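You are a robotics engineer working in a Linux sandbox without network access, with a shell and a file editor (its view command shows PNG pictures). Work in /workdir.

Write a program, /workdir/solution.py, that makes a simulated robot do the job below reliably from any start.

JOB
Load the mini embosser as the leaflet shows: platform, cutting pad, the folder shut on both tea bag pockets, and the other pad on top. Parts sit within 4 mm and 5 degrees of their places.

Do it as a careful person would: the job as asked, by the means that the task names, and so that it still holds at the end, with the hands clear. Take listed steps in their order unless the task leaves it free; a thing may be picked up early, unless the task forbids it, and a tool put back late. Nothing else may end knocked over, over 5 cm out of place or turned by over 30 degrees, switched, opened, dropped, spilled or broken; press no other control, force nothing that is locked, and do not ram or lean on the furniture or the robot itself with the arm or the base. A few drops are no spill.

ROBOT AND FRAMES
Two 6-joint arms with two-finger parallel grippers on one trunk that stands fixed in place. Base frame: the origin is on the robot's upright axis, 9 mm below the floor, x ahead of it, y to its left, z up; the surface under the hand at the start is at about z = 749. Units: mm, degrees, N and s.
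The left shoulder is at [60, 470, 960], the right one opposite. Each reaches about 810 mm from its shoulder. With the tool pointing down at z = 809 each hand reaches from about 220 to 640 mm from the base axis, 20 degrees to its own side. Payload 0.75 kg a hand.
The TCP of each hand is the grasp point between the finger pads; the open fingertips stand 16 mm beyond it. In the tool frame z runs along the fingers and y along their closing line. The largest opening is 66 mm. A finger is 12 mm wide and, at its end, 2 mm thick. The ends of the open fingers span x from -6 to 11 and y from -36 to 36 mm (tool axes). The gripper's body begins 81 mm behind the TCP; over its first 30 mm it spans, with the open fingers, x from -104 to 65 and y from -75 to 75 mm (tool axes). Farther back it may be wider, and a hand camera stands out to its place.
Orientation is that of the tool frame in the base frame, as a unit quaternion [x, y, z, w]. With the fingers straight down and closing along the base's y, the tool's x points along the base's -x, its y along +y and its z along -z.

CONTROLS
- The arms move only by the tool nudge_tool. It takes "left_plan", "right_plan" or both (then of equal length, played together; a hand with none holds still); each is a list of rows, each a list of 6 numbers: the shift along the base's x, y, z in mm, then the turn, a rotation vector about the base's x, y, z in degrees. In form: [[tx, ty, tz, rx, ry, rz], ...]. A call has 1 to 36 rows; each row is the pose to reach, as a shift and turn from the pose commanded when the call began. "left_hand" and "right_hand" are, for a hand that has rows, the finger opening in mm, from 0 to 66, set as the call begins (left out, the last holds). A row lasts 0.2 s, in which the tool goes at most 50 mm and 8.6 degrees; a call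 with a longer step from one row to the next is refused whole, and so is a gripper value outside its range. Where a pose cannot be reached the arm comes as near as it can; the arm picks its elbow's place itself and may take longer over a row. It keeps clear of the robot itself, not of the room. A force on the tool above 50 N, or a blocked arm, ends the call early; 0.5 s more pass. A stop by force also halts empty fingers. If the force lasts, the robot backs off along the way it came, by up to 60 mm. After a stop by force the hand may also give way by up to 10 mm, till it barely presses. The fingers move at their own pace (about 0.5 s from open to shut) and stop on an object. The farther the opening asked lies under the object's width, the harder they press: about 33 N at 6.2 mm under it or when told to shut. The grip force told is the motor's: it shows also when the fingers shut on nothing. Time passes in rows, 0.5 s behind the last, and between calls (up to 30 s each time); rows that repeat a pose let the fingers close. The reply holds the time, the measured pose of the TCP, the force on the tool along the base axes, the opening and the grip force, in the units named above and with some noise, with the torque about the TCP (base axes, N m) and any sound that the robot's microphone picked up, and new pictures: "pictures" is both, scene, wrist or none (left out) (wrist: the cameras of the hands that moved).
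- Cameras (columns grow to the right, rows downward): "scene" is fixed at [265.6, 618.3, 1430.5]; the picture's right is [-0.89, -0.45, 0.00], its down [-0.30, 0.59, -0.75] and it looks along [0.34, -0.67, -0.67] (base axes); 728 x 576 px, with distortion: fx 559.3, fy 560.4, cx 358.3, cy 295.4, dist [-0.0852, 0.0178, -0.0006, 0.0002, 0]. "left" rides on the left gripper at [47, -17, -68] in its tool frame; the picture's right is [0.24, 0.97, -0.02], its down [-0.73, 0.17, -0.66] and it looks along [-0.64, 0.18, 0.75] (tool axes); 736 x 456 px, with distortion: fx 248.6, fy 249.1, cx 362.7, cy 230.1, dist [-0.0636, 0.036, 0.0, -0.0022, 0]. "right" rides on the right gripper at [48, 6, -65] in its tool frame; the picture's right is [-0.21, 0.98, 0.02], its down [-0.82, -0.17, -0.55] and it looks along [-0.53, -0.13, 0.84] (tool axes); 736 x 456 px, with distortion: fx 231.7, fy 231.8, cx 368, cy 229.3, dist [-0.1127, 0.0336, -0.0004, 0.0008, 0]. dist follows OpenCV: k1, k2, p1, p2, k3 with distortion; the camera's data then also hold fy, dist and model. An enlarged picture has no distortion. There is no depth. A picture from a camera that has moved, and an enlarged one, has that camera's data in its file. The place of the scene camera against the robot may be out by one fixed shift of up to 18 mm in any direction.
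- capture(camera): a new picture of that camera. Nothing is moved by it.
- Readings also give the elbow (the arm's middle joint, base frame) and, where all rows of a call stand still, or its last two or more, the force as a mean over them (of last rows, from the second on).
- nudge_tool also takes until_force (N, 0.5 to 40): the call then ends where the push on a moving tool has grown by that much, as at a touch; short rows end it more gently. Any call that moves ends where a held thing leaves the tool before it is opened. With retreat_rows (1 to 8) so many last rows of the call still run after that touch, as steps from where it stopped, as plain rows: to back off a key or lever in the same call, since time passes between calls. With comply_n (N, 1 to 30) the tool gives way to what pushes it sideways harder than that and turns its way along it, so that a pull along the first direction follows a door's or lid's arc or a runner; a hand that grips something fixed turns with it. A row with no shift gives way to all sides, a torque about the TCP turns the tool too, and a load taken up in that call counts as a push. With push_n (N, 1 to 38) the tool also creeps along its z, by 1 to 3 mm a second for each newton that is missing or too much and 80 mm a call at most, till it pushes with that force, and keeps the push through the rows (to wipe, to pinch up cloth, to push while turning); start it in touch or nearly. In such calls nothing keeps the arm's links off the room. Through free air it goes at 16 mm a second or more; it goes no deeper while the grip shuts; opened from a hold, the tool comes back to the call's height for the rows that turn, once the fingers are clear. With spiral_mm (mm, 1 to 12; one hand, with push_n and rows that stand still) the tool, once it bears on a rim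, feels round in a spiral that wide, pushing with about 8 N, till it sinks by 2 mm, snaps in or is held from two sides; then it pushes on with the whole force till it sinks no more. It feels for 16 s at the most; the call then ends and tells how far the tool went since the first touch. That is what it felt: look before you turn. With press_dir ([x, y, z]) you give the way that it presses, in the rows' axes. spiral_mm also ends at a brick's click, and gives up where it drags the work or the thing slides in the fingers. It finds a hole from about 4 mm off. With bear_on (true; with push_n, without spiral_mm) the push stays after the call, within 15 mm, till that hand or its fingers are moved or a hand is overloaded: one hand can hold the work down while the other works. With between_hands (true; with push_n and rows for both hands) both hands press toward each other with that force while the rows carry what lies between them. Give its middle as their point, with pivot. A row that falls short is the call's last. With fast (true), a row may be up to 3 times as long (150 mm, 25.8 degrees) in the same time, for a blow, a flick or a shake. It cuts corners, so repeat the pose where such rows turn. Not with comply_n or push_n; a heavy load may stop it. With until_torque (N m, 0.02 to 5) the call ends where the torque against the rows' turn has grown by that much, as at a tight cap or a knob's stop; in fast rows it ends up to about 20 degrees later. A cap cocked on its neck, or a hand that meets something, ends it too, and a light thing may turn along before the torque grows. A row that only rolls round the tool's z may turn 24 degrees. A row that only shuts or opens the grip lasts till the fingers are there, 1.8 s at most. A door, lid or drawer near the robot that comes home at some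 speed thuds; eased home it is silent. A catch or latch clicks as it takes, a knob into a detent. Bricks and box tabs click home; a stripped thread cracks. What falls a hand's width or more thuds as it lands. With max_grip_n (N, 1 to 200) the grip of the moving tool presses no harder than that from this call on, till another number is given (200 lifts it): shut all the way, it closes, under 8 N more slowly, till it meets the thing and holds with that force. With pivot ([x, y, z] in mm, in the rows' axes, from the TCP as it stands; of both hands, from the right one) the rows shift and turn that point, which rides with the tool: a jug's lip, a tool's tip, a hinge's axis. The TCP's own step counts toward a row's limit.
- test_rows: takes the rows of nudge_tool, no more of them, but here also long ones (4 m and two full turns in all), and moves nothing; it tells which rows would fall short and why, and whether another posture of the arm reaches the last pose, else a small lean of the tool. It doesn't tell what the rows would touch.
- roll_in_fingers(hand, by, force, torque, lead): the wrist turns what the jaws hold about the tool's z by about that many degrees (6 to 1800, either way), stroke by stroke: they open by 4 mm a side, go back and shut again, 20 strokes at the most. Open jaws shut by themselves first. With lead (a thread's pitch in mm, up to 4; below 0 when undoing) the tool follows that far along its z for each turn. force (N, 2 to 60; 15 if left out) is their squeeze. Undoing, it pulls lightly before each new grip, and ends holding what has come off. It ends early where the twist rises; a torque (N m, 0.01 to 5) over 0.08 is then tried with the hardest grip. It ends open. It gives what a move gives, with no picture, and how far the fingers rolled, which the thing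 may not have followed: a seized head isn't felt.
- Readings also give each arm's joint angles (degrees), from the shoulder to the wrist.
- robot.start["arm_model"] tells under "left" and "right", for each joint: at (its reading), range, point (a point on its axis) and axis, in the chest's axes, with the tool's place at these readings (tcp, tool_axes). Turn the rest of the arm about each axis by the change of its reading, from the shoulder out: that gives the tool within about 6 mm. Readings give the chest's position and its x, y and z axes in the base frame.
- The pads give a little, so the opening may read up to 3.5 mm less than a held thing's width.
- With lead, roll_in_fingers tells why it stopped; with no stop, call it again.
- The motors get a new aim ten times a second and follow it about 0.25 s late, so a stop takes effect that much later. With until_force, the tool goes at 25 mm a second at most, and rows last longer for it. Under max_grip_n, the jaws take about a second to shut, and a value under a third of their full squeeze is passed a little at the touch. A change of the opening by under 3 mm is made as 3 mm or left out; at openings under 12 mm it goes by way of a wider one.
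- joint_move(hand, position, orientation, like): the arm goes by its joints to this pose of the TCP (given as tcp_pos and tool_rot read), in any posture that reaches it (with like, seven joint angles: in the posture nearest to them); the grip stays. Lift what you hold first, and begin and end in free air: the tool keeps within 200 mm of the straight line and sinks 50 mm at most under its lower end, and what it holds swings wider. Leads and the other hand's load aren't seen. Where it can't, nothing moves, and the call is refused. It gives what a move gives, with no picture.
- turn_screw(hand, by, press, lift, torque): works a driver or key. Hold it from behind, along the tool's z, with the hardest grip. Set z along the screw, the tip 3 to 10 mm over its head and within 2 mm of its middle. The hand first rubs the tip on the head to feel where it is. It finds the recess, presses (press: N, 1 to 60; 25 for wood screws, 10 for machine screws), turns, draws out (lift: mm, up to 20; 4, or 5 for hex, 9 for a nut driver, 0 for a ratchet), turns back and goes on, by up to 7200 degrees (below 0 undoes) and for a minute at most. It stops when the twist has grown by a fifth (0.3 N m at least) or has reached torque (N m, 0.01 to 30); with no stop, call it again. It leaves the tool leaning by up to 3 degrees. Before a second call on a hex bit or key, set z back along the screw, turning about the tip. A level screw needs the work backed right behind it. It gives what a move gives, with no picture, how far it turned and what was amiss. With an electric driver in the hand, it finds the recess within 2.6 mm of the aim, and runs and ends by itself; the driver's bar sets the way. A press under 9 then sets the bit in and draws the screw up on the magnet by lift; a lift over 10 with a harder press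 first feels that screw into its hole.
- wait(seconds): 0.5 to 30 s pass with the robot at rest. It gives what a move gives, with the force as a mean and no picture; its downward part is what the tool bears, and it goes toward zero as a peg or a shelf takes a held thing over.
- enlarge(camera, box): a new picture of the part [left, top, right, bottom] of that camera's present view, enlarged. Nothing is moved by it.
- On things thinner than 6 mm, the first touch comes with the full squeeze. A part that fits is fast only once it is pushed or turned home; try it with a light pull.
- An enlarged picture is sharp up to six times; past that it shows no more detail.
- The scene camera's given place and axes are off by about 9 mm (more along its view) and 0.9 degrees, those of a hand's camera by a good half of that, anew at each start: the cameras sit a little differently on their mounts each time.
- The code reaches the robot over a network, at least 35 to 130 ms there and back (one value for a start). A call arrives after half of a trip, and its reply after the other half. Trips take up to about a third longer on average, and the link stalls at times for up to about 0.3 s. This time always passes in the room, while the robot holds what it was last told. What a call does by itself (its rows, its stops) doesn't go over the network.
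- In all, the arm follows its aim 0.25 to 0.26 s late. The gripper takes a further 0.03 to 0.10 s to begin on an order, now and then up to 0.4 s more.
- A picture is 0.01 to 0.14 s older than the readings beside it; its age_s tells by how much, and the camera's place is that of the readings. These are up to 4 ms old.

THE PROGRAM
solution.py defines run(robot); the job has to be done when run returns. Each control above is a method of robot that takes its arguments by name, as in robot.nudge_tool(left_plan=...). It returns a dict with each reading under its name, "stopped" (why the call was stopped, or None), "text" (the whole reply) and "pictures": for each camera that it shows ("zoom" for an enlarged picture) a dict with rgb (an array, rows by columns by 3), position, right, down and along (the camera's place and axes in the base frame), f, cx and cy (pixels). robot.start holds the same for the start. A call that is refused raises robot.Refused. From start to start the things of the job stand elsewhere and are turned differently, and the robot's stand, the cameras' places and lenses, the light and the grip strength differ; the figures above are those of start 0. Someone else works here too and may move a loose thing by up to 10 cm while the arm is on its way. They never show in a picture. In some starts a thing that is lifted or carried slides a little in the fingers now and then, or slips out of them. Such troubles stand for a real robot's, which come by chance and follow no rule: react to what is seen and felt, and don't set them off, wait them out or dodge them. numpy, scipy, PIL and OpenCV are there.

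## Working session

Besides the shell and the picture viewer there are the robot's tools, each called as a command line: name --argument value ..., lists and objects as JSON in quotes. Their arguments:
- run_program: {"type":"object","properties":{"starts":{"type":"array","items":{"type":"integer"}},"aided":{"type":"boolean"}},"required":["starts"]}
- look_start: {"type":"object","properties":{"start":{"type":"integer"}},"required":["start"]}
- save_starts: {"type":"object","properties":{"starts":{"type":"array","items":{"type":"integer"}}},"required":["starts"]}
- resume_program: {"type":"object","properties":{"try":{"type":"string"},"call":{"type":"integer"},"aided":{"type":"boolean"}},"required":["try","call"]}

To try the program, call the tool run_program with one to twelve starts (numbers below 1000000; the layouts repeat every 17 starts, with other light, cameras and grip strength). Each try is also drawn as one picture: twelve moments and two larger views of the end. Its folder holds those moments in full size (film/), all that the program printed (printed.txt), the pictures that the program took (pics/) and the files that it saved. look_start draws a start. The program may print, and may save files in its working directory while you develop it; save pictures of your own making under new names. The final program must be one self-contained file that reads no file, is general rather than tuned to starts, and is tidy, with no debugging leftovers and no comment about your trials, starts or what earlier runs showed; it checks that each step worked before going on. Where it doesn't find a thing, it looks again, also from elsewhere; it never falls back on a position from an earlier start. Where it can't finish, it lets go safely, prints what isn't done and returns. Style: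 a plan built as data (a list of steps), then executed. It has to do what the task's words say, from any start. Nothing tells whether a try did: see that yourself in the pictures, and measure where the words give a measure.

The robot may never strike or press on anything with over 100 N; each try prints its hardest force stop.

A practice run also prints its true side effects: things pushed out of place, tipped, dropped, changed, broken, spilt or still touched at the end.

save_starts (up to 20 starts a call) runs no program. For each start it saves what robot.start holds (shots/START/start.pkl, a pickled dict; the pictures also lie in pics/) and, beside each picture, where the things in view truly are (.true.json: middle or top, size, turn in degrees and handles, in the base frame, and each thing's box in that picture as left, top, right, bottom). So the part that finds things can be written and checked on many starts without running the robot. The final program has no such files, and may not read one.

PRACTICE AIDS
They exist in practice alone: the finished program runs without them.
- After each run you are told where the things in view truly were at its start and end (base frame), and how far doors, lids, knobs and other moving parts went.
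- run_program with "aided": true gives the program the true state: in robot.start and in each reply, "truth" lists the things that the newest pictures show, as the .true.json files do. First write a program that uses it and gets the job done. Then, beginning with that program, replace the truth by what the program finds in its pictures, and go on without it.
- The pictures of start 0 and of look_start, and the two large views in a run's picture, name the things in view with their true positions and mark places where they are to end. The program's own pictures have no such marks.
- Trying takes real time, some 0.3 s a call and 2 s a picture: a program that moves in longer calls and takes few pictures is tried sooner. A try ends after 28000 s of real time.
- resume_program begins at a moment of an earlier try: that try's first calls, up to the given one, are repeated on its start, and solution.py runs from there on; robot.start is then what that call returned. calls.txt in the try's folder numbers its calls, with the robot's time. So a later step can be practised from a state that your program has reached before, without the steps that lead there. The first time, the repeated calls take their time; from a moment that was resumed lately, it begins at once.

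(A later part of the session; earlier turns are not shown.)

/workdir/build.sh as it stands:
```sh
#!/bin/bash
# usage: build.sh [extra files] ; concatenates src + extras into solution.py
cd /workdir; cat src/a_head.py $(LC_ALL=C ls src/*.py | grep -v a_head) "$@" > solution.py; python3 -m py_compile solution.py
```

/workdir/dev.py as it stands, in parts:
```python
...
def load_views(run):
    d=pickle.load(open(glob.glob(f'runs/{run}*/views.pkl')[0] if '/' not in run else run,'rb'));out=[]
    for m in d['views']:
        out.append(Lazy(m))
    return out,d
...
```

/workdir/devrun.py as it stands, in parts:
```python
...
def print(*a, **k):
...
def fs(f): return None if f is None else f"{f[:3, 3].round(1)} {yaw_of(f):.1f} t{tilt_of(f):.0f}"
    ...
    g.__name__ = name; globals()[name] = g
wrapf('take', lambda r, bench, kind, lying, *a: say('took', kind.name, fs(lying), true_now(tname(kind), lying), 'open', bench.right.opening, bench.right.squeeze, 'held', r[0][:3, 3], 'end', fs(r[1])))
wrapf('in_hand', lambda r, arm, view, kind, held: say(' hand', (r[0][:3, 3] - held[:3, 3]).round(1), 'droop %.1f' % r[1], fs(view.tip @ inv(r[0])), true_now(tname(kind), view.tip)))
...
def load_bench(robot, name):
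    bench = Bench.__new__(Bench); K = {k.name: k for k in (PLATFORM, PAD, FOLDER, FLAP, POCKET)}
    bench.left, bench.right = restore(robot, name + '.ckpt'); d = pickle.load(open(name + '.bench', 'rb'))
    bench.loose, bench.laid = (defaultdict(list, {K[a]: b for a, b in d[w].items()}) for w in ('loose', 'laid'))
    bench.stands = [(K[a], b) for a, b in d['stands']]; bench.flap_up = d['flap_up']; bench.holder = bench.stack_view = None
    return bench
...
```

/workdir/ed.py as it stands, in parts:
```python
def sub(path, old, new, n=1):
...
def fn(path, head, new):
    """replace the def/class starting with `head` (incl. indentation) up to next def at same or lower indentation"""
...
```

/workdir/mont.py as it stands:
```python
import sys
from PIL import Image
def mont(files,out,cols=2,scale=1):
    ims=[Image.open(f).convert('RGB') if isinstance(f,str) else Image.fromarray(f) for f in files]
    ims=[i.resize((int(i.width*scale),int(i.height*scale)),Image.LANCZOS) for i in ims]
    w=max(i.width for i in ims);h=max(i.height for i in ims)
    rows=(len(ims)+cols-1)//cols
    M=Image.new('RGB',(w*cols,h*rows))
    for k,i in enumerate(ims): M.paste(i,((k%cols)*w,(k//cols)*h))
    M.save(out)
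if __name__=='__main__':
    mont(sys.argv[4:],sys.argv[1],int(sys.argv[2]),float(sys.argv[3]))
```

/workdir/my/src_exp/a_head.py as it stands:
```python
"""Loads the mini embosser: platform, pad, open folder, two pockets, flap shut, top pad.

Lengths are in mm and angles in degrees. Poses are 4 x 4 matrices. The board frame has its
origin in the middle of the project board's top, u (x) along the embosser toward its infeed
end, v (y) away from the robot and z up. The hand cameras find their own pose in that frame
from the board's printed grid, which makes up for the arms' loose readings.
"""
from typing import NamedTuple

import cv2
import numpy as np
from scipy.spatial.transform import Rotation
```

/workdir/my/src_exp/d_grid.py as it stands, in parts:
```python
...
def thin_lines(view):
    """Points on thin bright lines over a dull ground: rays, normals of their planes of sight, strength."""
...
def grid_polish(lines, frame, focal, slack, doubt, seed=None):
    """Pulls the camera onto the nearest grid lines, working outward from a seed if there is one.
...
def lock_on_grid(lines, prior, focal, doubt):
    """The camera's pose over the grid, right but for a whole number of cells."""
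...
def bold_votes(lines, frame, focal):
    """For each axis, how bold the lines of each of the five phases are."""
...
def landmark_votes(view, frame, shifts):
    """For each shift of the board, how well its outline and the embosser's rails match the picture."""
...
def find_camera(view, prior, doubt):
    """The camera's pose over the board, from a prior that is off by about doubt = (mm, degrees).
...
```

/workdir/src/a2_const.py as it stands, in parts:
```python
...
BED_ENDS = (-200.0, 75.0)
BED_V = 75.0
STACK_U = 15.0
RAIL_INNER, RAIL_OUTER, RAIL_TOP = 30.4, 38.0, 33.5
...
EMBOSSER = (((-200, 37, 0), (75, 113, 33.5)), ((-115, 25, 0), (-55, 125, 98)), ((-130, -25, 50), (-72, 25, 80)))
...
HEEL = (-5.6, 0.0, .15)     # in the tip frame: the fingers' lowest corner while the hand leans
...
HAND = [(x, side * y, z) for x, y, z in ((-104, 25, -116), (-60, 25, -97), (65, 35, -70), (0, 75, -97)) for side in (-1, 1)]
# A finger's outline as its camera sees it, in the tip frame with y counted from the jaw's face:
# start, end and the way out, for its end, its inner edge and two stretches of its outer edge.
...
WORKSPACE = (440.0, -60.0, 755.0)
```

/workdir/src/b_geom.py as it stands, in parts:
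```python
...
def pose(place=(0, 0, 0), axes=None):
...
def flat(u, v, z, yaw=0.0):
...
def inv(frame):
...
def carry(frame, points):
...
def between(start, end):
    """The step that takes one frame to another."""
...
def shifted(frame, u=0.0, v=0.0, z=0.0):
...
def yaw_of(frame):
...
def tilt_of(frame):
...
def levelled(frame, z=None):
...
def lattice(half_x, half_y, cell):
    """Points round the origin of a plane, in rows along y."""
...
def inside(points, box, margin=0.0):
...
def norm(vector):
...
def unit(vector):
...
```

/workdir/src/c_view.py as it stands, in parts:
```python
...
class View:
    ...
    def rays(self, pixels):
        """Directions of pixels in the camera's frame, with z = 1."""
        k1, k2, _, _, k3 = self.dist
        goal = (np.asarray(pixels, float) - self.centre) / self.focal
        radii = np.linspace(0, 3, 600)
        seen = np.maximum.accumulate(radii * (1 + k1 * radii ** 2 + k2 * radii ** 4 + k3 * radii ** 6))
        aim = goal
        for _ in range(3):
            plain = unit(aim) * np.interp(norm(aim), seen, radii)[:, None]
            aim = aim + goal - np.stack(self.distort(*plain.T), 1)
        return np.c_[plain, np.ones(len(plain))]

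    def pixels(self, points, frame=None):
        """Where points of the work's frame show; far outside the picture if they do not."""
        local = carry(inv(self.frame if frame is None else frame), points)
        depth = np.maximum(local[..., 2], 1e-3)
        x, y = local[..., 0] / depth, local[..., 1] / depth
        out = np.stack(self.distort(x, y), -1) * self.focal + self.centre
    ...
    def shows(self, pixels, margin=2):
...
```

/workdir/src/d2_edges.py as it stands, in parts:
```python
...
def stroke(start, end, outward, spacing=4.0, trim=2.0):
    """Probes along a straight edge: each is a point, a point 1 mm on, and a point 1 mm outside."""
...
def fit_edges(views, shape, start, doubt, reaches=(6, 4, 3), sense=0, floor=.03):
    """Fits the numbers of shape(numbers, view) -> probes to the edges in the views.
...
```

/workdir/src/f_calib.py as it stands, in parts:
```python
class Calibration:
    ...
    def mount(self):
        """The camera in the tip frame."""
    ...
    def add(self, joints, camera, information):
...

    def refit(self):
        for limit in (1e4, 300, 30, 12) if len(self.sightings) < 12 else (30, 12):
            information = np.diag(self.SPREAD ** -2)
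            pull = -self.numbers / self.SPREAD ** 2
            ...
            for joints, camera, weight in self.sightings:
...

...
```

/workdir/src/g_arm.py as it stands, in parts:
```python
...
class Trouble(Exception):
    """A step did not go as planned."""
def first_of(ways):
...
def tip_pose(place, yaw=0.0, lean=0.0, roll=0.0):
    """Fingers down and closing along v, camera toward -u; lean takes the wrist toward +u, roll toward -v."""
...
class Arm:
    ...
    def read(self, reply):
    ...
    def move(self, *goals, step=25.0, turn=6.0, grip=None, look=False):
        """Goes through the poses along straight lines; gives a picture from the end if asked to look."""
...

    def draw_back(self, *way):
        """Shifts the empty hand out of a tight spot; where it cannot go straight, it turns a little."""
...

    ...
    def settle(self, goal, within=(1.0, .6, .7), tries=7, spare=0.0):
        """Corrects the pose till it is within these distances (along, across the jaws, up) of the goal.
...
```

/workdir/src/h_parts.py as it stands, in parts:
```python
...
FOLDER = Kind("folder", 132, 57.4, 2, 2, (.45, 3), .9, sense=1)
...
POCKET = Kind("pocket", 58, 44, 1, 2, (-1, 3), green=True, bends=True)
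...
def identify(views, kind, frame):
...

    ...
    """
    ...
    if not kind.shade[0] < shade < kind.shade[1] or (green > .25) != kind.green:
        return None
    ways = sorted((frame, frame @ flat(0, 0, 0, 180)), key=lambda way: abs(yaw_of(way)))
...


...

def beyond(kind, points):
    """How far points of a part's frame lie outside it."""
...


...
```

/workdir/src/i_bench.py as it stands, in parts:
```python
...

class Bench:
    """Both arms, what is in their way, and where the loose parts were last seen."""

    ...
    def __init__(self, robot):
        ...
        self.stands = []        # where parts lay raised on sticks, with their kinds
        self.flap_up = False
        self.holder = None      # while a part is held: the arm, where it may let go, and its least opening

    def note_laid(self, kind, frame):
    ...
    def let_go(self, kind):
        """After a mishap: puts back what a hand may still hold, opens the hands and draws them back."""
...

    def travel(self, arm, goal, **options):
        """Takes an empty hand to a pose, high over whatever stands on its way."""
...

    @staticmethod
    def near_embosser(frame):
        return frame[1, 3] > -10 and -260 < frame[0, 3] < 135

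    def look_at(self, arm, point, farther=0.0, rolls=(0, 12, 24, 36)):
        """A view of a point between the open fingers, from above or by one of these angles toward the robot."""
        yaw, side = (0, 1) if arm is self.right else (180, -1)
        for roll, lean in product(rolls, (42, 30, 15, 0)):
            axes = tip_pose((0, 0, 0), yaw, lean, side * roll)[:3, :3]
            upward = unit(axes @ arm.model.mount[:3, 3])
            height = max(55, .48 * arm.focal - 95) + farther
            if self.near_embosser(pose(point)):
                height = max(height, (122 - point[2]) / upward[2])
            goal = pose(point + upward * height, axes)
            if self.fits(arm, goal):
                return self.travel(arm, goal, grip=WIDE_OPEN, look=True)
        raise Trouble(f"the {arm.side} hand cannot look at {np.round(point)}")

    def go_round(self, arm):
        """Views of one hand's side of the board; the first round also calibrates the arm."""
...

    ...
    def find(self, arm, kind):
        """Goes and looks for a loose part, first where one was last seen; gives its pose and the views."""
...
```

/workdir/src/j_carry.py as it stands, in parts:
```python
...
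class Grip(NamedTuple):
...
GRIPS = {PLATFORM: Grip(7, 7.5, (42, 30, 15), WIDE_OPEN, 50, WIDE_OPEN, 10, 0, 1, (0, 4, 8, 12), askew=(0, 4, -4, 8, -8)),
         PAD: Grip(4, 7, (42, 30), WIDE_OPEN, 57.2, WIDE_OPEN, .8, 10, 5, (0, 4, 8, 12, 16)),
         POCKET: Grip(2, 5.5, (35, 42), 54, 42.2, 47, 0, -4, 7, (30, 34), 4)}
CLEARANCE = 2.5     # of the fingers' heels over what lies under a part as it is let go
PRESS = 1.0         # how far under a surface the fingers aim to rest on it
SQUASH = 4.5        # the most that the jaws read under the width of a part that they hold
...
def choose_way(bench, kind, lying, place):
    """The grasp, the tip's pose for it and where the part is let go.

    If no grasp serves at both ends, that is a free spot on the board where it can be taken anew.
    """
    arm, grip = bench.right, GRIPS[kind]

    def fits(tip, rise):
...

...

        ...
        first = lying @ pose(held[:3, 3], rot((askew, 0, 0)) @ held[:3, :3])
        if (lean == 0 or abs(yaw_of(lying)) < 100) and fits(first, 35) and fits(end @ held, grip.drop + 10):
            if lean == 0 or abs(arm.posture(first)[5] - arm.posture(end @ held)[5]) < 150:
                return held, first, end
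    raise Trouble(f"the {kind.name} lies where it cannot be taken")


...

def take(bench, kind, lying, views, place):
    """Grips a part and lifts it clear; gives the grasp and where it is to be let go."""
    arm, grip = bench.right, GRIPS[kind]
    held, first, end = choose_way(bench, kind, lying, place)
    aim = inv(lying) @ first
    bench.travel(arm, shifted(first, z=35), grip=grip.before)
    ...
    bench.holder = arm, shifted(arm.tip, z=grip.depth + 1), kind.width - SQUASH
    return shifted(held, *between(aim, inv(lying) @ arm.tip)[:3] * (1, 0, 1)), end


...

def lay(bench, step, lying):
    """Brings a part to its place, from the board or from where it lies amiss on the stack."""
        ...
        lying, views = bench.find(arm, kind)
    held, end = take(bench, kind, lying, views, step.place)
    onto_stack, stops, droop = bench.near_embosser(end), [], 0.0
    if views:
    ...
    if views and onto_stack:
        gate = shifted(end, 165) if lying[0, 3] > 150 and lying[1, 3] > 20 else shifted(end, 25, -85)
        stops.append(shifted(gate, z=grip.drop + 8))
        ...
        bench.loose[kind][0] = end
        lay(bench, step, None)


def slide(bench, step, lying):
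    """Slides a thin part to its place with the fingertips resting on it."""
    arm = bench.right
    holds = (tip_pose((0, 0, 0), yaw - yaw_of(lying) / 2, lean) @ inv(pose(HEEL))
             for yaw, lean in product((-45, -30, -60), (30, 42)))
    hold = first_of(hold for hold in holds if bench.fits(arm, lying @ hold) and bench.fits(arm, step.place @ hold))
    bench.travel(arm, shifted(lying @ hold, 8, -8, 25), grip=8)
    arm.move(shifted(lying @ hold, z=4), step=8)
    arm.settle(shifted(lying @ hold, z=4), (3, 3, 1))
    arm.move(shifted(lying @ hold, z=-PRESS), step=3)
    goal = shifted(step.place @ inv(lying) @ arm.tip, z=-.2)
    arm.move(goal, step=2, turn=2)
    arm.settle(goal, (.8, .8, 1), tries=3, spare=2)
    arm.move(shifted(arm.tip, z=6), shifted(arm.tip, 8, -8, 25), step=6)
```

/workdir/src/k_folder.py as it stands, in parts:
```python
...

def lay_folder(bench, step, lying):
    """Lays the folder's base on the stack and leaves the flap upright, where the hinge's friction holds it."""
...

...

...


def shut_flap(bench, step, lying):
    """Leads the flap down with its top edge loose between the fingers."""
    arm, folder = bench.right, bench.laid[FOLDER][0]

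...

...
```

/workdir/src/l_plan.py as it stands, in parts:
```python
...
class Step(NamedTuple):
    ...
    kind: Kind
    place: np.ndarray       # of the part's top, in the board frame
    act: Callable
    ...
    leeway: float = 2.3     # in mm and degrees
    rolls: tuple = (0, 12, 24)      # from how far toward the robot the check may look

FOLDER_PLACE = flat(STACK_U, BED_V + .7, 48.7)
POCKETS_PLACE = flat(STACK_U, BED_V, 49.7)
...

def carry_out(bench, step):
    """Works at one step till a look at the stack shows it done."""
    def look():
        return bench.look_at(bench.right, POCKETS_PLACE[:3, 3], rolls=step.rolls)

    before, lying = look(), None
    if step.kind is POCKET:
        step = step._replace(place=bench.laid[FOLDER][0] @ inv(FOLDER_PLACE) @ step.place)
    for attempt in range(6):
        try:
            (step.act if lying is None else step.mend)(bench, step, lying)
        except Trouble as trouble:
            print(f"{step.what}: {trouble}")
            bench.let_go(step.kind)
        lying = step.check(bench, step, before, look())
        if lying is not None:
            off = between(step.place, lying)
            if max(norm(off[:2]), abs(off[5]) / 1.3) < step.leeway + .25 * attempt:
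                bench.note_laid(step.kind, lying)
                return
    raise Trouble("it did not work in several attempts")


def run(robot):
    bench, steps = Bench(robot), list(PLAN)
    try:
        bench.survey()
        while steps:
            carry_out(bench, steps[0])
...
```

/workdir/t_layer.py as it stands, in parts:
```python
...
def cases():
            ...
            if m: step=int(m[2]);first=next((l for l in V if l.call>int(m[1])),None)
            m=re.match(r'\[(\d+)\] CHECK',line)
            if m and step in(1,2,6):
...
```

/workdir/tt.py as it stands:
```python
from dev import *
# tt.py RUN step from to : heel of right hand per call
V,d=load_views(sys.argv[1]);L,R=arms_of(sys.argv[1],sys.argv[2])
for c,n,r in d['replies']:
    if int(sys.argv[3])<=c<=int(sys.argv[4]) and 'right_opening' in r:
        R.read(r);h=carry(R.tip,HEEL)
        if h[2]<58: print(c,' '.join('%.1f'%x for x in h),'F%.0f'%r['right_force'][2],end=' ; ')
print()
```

```bash
cd /workdir && cat > t.py <<'E'
from ed import *
fn('j_carry','def slide(','''
def slide(bench, step, lying):
    """Slides a flat part to its place with the fingertips resting on it."""
    arm, place = bench.right, step.place
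    holds = (tip_pose((0, 0, 0), yaw - yaw_of(place) + yaw_of(inv(lying) @ place) / 2, lean) @ inv(pose(HEEL))
             for yaw, lean in product((-45, -30, -60), (30, 42)))
    hold = first_of(hold for hold in holds if all(bench.fits(arm, end @ hold) for end in (lying, place)))
    bench.travel(arm, shifted(lying @ hold, 8, -8, 25), grip=12)
    arm.move(shifted(lying @ hold, z=5), step=8)
    arm.settle(shifted(lying @ hold, z=5), (3, 3, 1.2))
    for deeper in (0, 1.5, 3):
        arm.press(shifted(lying @ hold, z=-PRESS - deeper))
        if carry(arm.tip, HEEL)[2] < lying[2, 3] + .6:
            break
    goal = aim = shifted(place @ inv(lying) @ arm.tip, z=-PRESS - deeper)
    for _ in range(3):
        arm.press(aim)
        miss = between(arm.tip, goal)[:2]
        if norm(miss) < 1:
            break
        aim = shifted(aim, *.8 * miss)
    arm.move(shifted(arm.tip, z=6), shifted(arm.tip, 8, -8, 25), step=6)


def drag_clear(bench, step, lying):
    """Slides a part that cannot be taken away from the embosser, or else toward the hand's side of the board."""
    spot = lying[:2, 3]
    away = spot - (np.clip(spot[0], *BED_ENDS), BED_V)
    if norm(away) > 130 or spot[1] > BED_V:
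        away = np.subtract((220, 60) if spot[1] > BED_V else (120, -50), spot)
    goal = shifted(levelled(lying, step.kind.thickness if tilt_of(lying) > 6 else None), *35 * unit(away))
    slide(bench, step._replace(place=goal), levelled(lying))
    bench.loose[step.kind][0] = goal
''')
sub('j_carry','PRESS = 1.0 ','PRESS = 3.0 ')
sub('j_carry','7, (30, 34), 4)','7, (30, 34), 2.3)')
sub('j_carry','''    If no grasp serves at both ends, that is a free spot on the board where it can be taken anew.
''','''    If no grasp serves at both ends, that is a free spot on the board where it can be taken anew.
    None if it cannot be taken at all.
''')
sub('j_carry','''        if (lean == 0 or abs(yaw_of(lying)) < 100) and fits''','''        if bench.grazes_embosser(first, grip.before):
            continue
        if (lean == 0 or abs(yaw_of(lying)) < 100) and fits''')
sub('j_carry','''    raise Trouble(f"the {kind.name} lies where it cannot be taken")''','''    return None''')
sub('j_carry','''def take(bench, kind, lying, views, place):
    """Grips a part and lifts it clear; gives the grasp and where it is to be let go."""
    arm, grip = bench.right, GRIPS[kind]
    held, first, end = choose_way(bench, kind, lying, place)
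''','''def take(bench, kind, lying, views, held, first):
    """Grips a part, looking at it again on the way down; gives the grasp as it came out."""
    arm, grip = bench.right, GRIPS[kind]
''')
sub('j_carry','(1, 0, 1)), end','(1, 0, 1))')
sub('j_carry','''    held, end = take(bench, kind, lying, views, step.place)
''','''    for _ in range(3):
        way = choose_way(bench, kind, lying, step.place)
        if way is not None or not views:
            break
        drag_clear(bench, step, lying)
        lying, views = bench.find(arm, kind)
    if way is None:
        raise Trouble(f"the {kind.name} lies where it cannot be taken")
    held, end = take(bench, kind, lying, views, *way[:2]), way[2]
''')
sub('j_carry','shifted(end, 25, -85)','shifted(end, 25, -105)')
sub('a2_const','''# A finger's outline''','''# How a finger widens from its end, with y counted from the jaw's face.
FINGER_BACK = ((0, 4, 0), (-8, 16, -21), (7, 16, -21), (-15, 30, -46), (20, 30, -46))
# A finger's outline''')
sub('i_bench','''    def travel(self''','''    @staticmethod
    def grazes_embosser(tip, opening):
        back = np.add(FINGER_BACK, (0, opening / 2, 0))
        fingers = carry(tip, np.vstack([back, back * (1, -1, 1)])).clip((-np.inf, -np.inf, 1))
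        return any(inside(fingers, box).any() for box in EMBOSSER)

    def follow_board(self, view):
        """Makes up for the loose board having been shifted, as a view of it shows."""
        found = find_camera(view, view.frame, (15, 3))
        shift = np.eye(4) if found is None else levelled(found[0] @ inv(view.frame), 0)
        if norm(shift[:2, 3]) > 2 or abs(yaw_of(shift)) > .6:
            view.frame = shift @ view.frame
            for arm in (self.left, self.right):
                arm.model.shift_board(shift)

    def travel(self''')
sub('f_calib','''    def refit(self):''','''    def shift_board(self, shift):
        """Takes all that was learnt over to the board's new frame."""
        self.numbers[:6] = between(self.board, inv(shift @ self.base))
        self.sightings = [(joints, shift @ camera, weight / 2) for joints, camera, weight in self.sightings]

    def refit(self):''')
sub('g_arm','''    def draw_back(self''','''    def press(self, goal):
        """A slow move in touch with something, which tells nothing about the joints' own lag."""
        servo = self.servo.copy()
        self.move(goal, step=2.5, turn=2)
        self.servo = servo

    def draw_back(self''')
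fn('l_plan','def carry_out(','''
def carry_out(bench, step):
    """Works at one step till a look at the stack shows it done."""
    def look(upset=False):
        view = bench.look_at(bench.right, POCKETS_PLACE[:3, 3], rolls=step.rolls)
        if upset or not view.located:
            bench.follow_board(view)
        return view

    before, lying = look(), None
    if step.kind is POCKET:
        step = step._replace(place=bench.laid[FOLDER][0] @ inv(FOLDER_PLACE) @ step.place)
    for attempt in range(6):
        try:
            (step.act if lying is None else step.mend)(bench, step, lying)
            after = look()
        except Trouble as trouble:
            print(f"{step.what}: {trouble}")
            bench.let_go(step.kind)
            after = look(upset=True)
        lying = step.check(bench, step, before, after)
        if lying is not None:
            off = between(step.place, lying)
            if max(norm(off[:2]), abs(off[5]) / 1.3) < step.leeway + .25 * attempt:
                bench.note_laid(step.kind, lying)
                return
    raise Trouble("it did not work in several attempts")
''')
E
python3 t.py; cat > t.py <<'E'
from dev import *
import re
for p in sorted(glob.glob('runs/043*/dev.txt'))+['runs/041_start1/dev.txt']:
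    V,d=load_views(p.replace('dev.txt','views.pkl'));cs={int(c) for c in re.findall(r'\[(\d+)\] CHECK',open(p).read())};o=[]
    for l in V:
        if l.call in cs:
            v=l();f=find_camera(v,v.frame,(15,3))
            if f is None: o.append('None');continue
            s=levelled(f[0]@inv(v.frame),0);o.append('%.1f/%.1f%s'%(norm(s[:2,3]),abs(yaw_of(s)),'' if v.located else '!'))
    print(p[5:16],*o)
E
python3 t.py
```

```text
043_start1/ None None None None None None None None
043_start10 None None None None None None None None None None None
043_start11 0.1/0.0 0.2/0.0 0.2/0.1 0.3/0.0 0.3/0.0 0.0/0.0 0.3/0.1 0.2/0.0 0.3/0.0
043_start12 0.1/0.1 0.0/0.0 0.2/0.0 None 0.2/0.0 0.1/0.0 0.2/0.1 0.1/0.0
043_start2/ None None None None None None None None None None None
043_start7/ 0.1/0.1 None None None None None 0.5/0.1 None None
043_start8/ 0.3/0.0 None None None None None None None None None None None None
043_start9/ None None None None None None None None None
041_start1/ None None 0.2/0.1 None 17.7/0.1 17.9/0.2 18.2/0.1 20.1/0.1
```

```bash
cd /workdir && cat > t1.py <<'E'
from dev import *
for run,c in (('043_start1/',61),('043_start10',80),('043_start10',145),('043_start2',89),('043_start7',145),('043_start8',189),('043_start9',68)):
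    V,d=load_views(glob.glob(f'runs/{run}*')[0].rsplit('/',run[-1]=='/')[0]+'/views.pkl');v=[l for l in V if l.call==c][0]()
    lines,focal,prior=thin_lines(v),v.focal[0],v.frame;frame=lock_on_grid(lines,prior,focal,(15,3))
    if frame is None: print(run,'nolock');continue
    span=6;steps=np.mgrid[-span:span+1,-span:span+1,0:1].reshape(3,-1).T;bold=bold_votes(lines,frame,focal)
    off=norm(frame[:2,3]-steps[:,:2]*10-prior[:2,3])/16;lm=landmark_votes(v,frame,steps*10.);b=12*(bold[0,steps[:,0]%5]+bold[1,steps[:,1]%5]);s=lm-off**2+b
    print(run,c,between(prior,frame)[:3].round(1),[(steps[i,:2].tolist(),int(lm[i]),int(b[i])) for i in np.argsort(-s)[:4]],int(lm[len(lm)//2]),grid_polish(lines,prior,focal,1,(3,1))[2].round(),grid_polish(lines,frame,focal,1,(3,1))[2].round())
E
python3 t1.py
```

```text
043_start1/ 61 [-0.1 -0.2 -0. ] [([0, 0], -13, 3), ([-2, 0], -33, 4), ([-1, 0], -32, -4), ([-3, 0], -31, -5)] -13 [ 866. 1036.] [ 867. 1036.]
043_start10 80 [ 0.1  0.1 -0. ] [([0, 0], -13, 8), ([-5, 0], -30, 8), ([-1, 0], -27, -4), ([-3, 0], -30, -3)] -13 [1110. 1324.] [1110. 1324.]
043_start10 145 [ 0.3  0.1 -0. ] [([0, 0], -33, 8), ([-5, 0], -28, 8), ([1, 0], -26, -6), ([-2, 0], -30, -2)] -33 [1211. 1324.] [1211. 1324.]
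043_start2 89 [ 0.1  0.  -0.1] [([0, 0], -31, 11), ([0, 6], -42, 10), ([-5, 0], -49, 11), ([-5, 6], -36, 10)] -31 [1102. 1410.] [1102. 1410.]
043_start7 145 [ 9.8  0.4 -0.1] [([1, 0], -10, 17), ([-4, 0], -30, 17), ([-3, 0], -24, -2), ([2, 0], -33, -2)] -45 [1460. 2072.] [1461. 2073.]
043_start8 189 [-0.2  0.7 -0.2] [([0, 0], -11, 2), ([-5, 0], -6, 2), ([-3, 0], -14, 0), ([-4, 0], -9, -3)] -11 [ 575. 1109.] [ 575. 1110.]
043_start9 68 [-0.2  0.  -0.1] [([0, 0], -14, 12), ([-5, 0], -31, 12), ([-1, 0], -38, -4), ([-6, 0], -28, -4)] -14 [1169. 1695.] [1170. 1695.]
```

```bash
cd /workdir && cat > t2.py <<'E'
from dev import *
o=[]
for p in sorted(glob.glob('runs/04[13]*/views.pkl')):
    V,d=load_views(p)
    for side in('left','right'):
        for l in [l for l in V if l.side==side][:2]:
            v=l();f=find_camera(v,inv(flat(*WORKSPACE,-90))@v.told,(110,11.5));o.append('N' if f is None else '%.0f'%norm(between(f[0],v.frame)[:3]))
print(*o)
E
python3 t2.py; python3 -c "
from ed import *
sub('d_grid','((2 * met - 1) * (view','((2 * met - 1).clip(-.1 if bright else -1) * (view')"; python3 t2.py; python3 t.py
```

```text
0 1 0 0 0 0 0 0 0 0 0 N 0 0 0 0 0 0 0 N 0 0 0 0 0 1 0 0 0 0 0 0 0 1 0 0 0 1 0 0 0 0 0 N 0 1 0 0 0 0 0 0 0 0 0 N
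0 1 0 0 0 0 0 0 0 0 0 N 0 0 0 0 0 0 0 N 0 0 0 0 0 1 0 0 0 0 0 0 0 1 0 0 0 1 0 0 0 0 0 N 0 1 0 0 0 0 0 0 0 0 0 N
043_start1/ 0.1/0.0 0.2/0.0 0.4/0.0 0.3/0.0 0.2/0.0 None 0.3/0.0 0.3/0.1
043_start10 0.3/0.1 0.2/0.0 0.3/0.0 0.4/0.1 0.4/0.1 0.2/0.1 0.1/0.1 0.2/0.1 0.4/0.0 0.1/0.0 0.1/0.1
043_start11 0.1/0.0 0.2/0.0 0.2/0.1 0.3/0.0 0.3/0.0 0.0/0.0 0.3/0.1 0.2/0.0 0.3/0.0
043_start12 0.1/0.1 0.0/0.0 0.2/0.0 0.2/0.1 0.2/0.0 0.1/0.0 0.2/0.1 0.1/0.0
043_start2/ 0.2/0.1 0.3/0.0 0.5/0.0 0.1/0.0 0.2/0.1 0.3/0.0 0.6/0.1 0.2/0.0 0.1/0.0 0.4/0.0 0.2/0.0
043_start7/ 0.1/0.1 0.2/0.1 0.3/0.1 0.3/0.0 0.6/0.1 0.4/0.1 0.5/0.1 0.4/0.0 0.2/0.0
043_start8/ 0.3/0.0 0.1/0.0 0.2/0.1 None 0.7/0.1 None 0.4/0.1 None 0.3/0.0 None 0.2/0.0 0.1/0.0 0.3/0.1
043_start9/ 0.1/0.0 0.2/0.0 0.2/0.0 0.4/0.1 0.2/0.0 0.3/0.0 0.2/0.1 0.2/0.1 0.1/0.0
041_start1/ 0.2/0.0 0.1/0.0 0.2/0.1 17.8/0.2 17.7/0.1 17.9/0.2 18.2/0.1 20.1/0.1
```

```bash
cd /workdir; cat > t1.py <<'E'
from ed import *
sub('h_parts','''def beyond(kind''','''def see_bed(view, guess):
    """How the embosser stands against its plan, from the outer edges and the ends of its rails; or None."""
    end, middle = BED_ENDS[1], pose((STACK_U, BED_V, 0))
    edges = [stroke((-35, BED_V + side * RAIL_OUTER, RAIL_TOP), (end, BED_V + side * RAIL_OUTER, RAIL_TOP), (0, side, 0))
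             for side in (-1, 1)]
    edges += [stroke((end, BED_V + side * (RAIL_OUTER - 5), RAIL_TOP), (end, BED_V + side * RAIL_OUTER, RAIL_TOP),
                     (1, 0, 0), 1, 1.5) for side in (-1, 1)]
    best = (.6, None)
    for start in sorted(lattice(12, 12, 6).reshape(-1, 3), key=norm):
        def shift(step):
            return guess @ middle @ flat(*step[:2], 0, step[2]) @ inv(middle)

        step, _, met, _ = fit_edges([view], lambda step, _: carry(shift(step), np.vstack(edges)), start, (4, 4, 3),
                                    (8, 4, 3), 1, .15)
        near, far, *ends = (hits.mean() for hits in np.split(met, np.cumsum([len(edge) for edge in edges[:-1]])))
        score = (2 * near + far + 2 * max(ends)) / 5
        if score > best[0] + .1:
            best = (score, shift(step))
    return best[1]


def beyond(kind''')
E
python3 t1.py; cat > t.py <<'E'
from dev import *
import re
for p in sorted(glob.glob('runs/04[13]*/dev.txt')):
    V,d=load_views(p.replace('dev.txt','views.pkl'));cs={int(c) for c in re.findall(r'\[(\d+)\] CHECK (?!folder)',open(p).read())};o=[]
    cs.add(next(l.call for l in V if l.side=='right' and norm(l.m['tip'][:2,3]-(15,75))<40 and l.call>14))
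    for l in V:
        if l.call in cs:
            v=l();s=see_bed(v,np.eye(4));pl=pose((15,75,0))
            o.append('None' if s is None else '%.1f,%.1f,%.1f'%tuple(between(pl,s@pl)[[0,1,5]]))
    print(p[5:16],v.frame[1,3].round(),*o[::1+(len(o)>8)])
E
time python3 t.py | sed 's/0\././g'
```

```text
041_start0/ 89.0 -.4,.4,-.1 -.4,-.4,-.2 -.3,.0,-.3 -.6,-.2,-.1 -.5,-.1,-.3 -.4,-.2,-.3
041_start1/ 107.0 .3,1.2,-.2 .4,.7,-.3 .2,.8,-.3
041_start2/ 81.0 .0,.4,-.2 -.2,.2,-.1 -.1,.3,-.2 -.3,.2,-.2 -.4,.2,-.1
041_start3/ 109.0 .1,.3,-.1 .1,.1,-.0 -.4,.6,-.2 -.2,.4,-.2
041_start4/ 84.0 -.2,.2,-.0 -.3,.4,.0 -.7,.3,.0 -.4,.4,.0 -.5,.4,-.1
041_start6/ 82.0 -.3,.6,-.2 -.4,.2,-.1 -.6,.5,.2 -.9,.3,.4 -.6,.2,.3 -.6,.0,.1 -.4,.3,-.1 -.2,.3,-.1
043_start1/ 107.0 .4,1.1,-.1 .1,.8,-.4 .3,1.0,-.3 .3,.8,-.4 -.4,.8,-.7 None .2,.7,-.3 .0,1.1,-.2
043_start10 76.0 -.4,.2,-.1 -.5,.0,-.2 -.4,.1,-.3 -2.3,4.6,1.0 -3.0,6.6,1.7 -4.9,6.8,.7
043_start11 95.0 -.1,.2,-.1 -.4,.2,-.1 -.5,.6,-.2 -.8,.1,.2 .0,.1,-.1
043_start12 113.0 .1,.8,-.3 -.0,.6,-.5 -.1,.6,-.5
043_start2/ 82.0 -.1,.3,-.2 -.4,.5,-.2 -.6,.1,.1 -.8,.4,-.1 -.2,.3,-.2 -.3,.3,-.3
043_start7/ 101.0 -.3,.2,-.0 -.5,.4,-.2 -.0,-.2,.1 -.4,-.2,.0 -.1,.4,-.1
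043_start8/ 99.0 -.3,.2,-.0 -.4,.2,-.2 -.4,.4,-.2 -.5,.7,-.1 -.5,.5,-.0 -.8,.4,.0 -.3,.1,-.1
043_start9/ 94.0 .1,.2,-.1 -.3,.1,-.1 -.4,.0,.2 -.1,.6,-1.0 -.3,.3,-.2
real	0m10.198s
user	0m9.831s
sys	0m0.197s
```

```bash
cd /workdir && cat > t1.py <<'E'
from ed import *
fn('l_plan','def carry_out(','''
def carry_out(bench, step):
    """Works at one step till a look at the stack shows it done."""
    before, lying = bench.inspect(step.rolls), None
    if step.kind is POCKET:
        step = step._replace(place=bench.laid[FOLDER][0] @ inv(FOLDER_PLACE) @ step.place)
    for attempt in range(6):
        on_board = step._replace(place=bench.bed @ step.place)
        try:
            if lying is None:
                step.act(bench, on_board)
            else:
                step.mend(bench, on_board, bench.bed @ lying)
        except Trouble as trouble:
            print(f"{step.what}: {trouble}")
            bench.let_go(step.kind)
            bench.inspect(upset=True)
        lying = step.check(bench, step, before, bench.inspect(step.rolls))
        if lying is not None:
            off = between(step.place, lying)
            if max(norm(off[:2]), abs(off[5]) / 1.3) < step.leeway + .25 * attempt:
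                bench.note_laid(step.kind, lying)
                return
    raise Trouble("it did not work in several attempts")
''')
sub('l_plan',"of the part's top, in the board frame","of the part's top, in the embosser's frame")
sub('l_plan',"rolls: tuple = (0, 12, 24) ","rolls: tuple = FROM_ABOVE ")
sub('i_bench','''class Bench:''','''FROM_ABOVE = (0, 12, 24, 36)        # by how much a look may come from the robot's side, the best first


class Bench:''')
sub('i_bench','rolls=(0, 12, 24, 36)','rolls=FROM_ABOVE')
sub('i_bench','''        for roll, lean in product(rolls, (42, 30, 15, 0)):
            axes = tip_pose((0, 0, 0), yaw, lean, side * roll)[:3, :3]''','''        askew = max(0, side * np.degrees(unit(arm.model.mount[:3, 3])[1]))
        for roll, lean in product(rolls, (42, 30, 15, 0)):
            axes = tip_pose((0, 0, 0), yaw, lean, side * (roll + askew))[:3, :3]''')
sub('i_bench','''        self.flap_up = False
''','''        self.bed = None         # the embosser's frame: the board's, shifted along with the embosser
        self.flap_up = False
''')
sub('i_bench','''    def go_round(self''','''    def inspect(self, rolls=FROM_ABOVE, upset=False):
        """A view of the stack in the embosser's frame; it also tells where board and embosser stand now."""
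        view = self.look_at(self.right, (STACK_U, BED_V, 50.0), rolls=rolls)
        if upset or not view.located:
            self.follow_board(view)
        if rolls == FROM_ABOVE:
            guess, stack = np.eye(4) if self.bed is None else self.bed, pose((STACK_U, BED_V, 0))
            seen = see_bed(view, guess)
            if seen is None and self.bed is None:
                seen = see_bed(self.look_at(self.right, (BED_ENDS[1], BED_V, 50.0)), guess)
                if seen is None:
                    raise Trouble("the embosser's bed is not to be seen")
            self.bed = seen if seen is not None and norm(between(guess @ stack, seen @ stack)) > 1.7 else guess
        view.frame = inv(self.bed) @ view.frame
        return view

    def go_round(self''')
sub('j_carry','def lay(bench, step, lying):','def lay(bench, step, lying=None):')
sub('j_carry','lay(bench, step, None)','lay(bench, step)')
sub('k_folder','def lay_folder(bench, step, lying):','def lay_folder(bench, step):')
sub('k_folder','def shut_flap(bench, step, lying):','def shut_flap(bench, step):')
sub('k_folder','bench.right, bench.laid[FOLDER][0]','bench.right, bench.bed @ bench.laid[FOLDER][0]')
sub('devrun.py',"'held', r[0][:3, 3], 'end', fs(r[1]))","'held', r[:3, 3])")
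sub('devrun.py',"bench.holder = bench.stack_view = None","bench.holder = None; bench.bed = np.eye(4)")
E
python3 t1.py; ./build.sh devlog.py devrun.py
```

```text
(no output)
```

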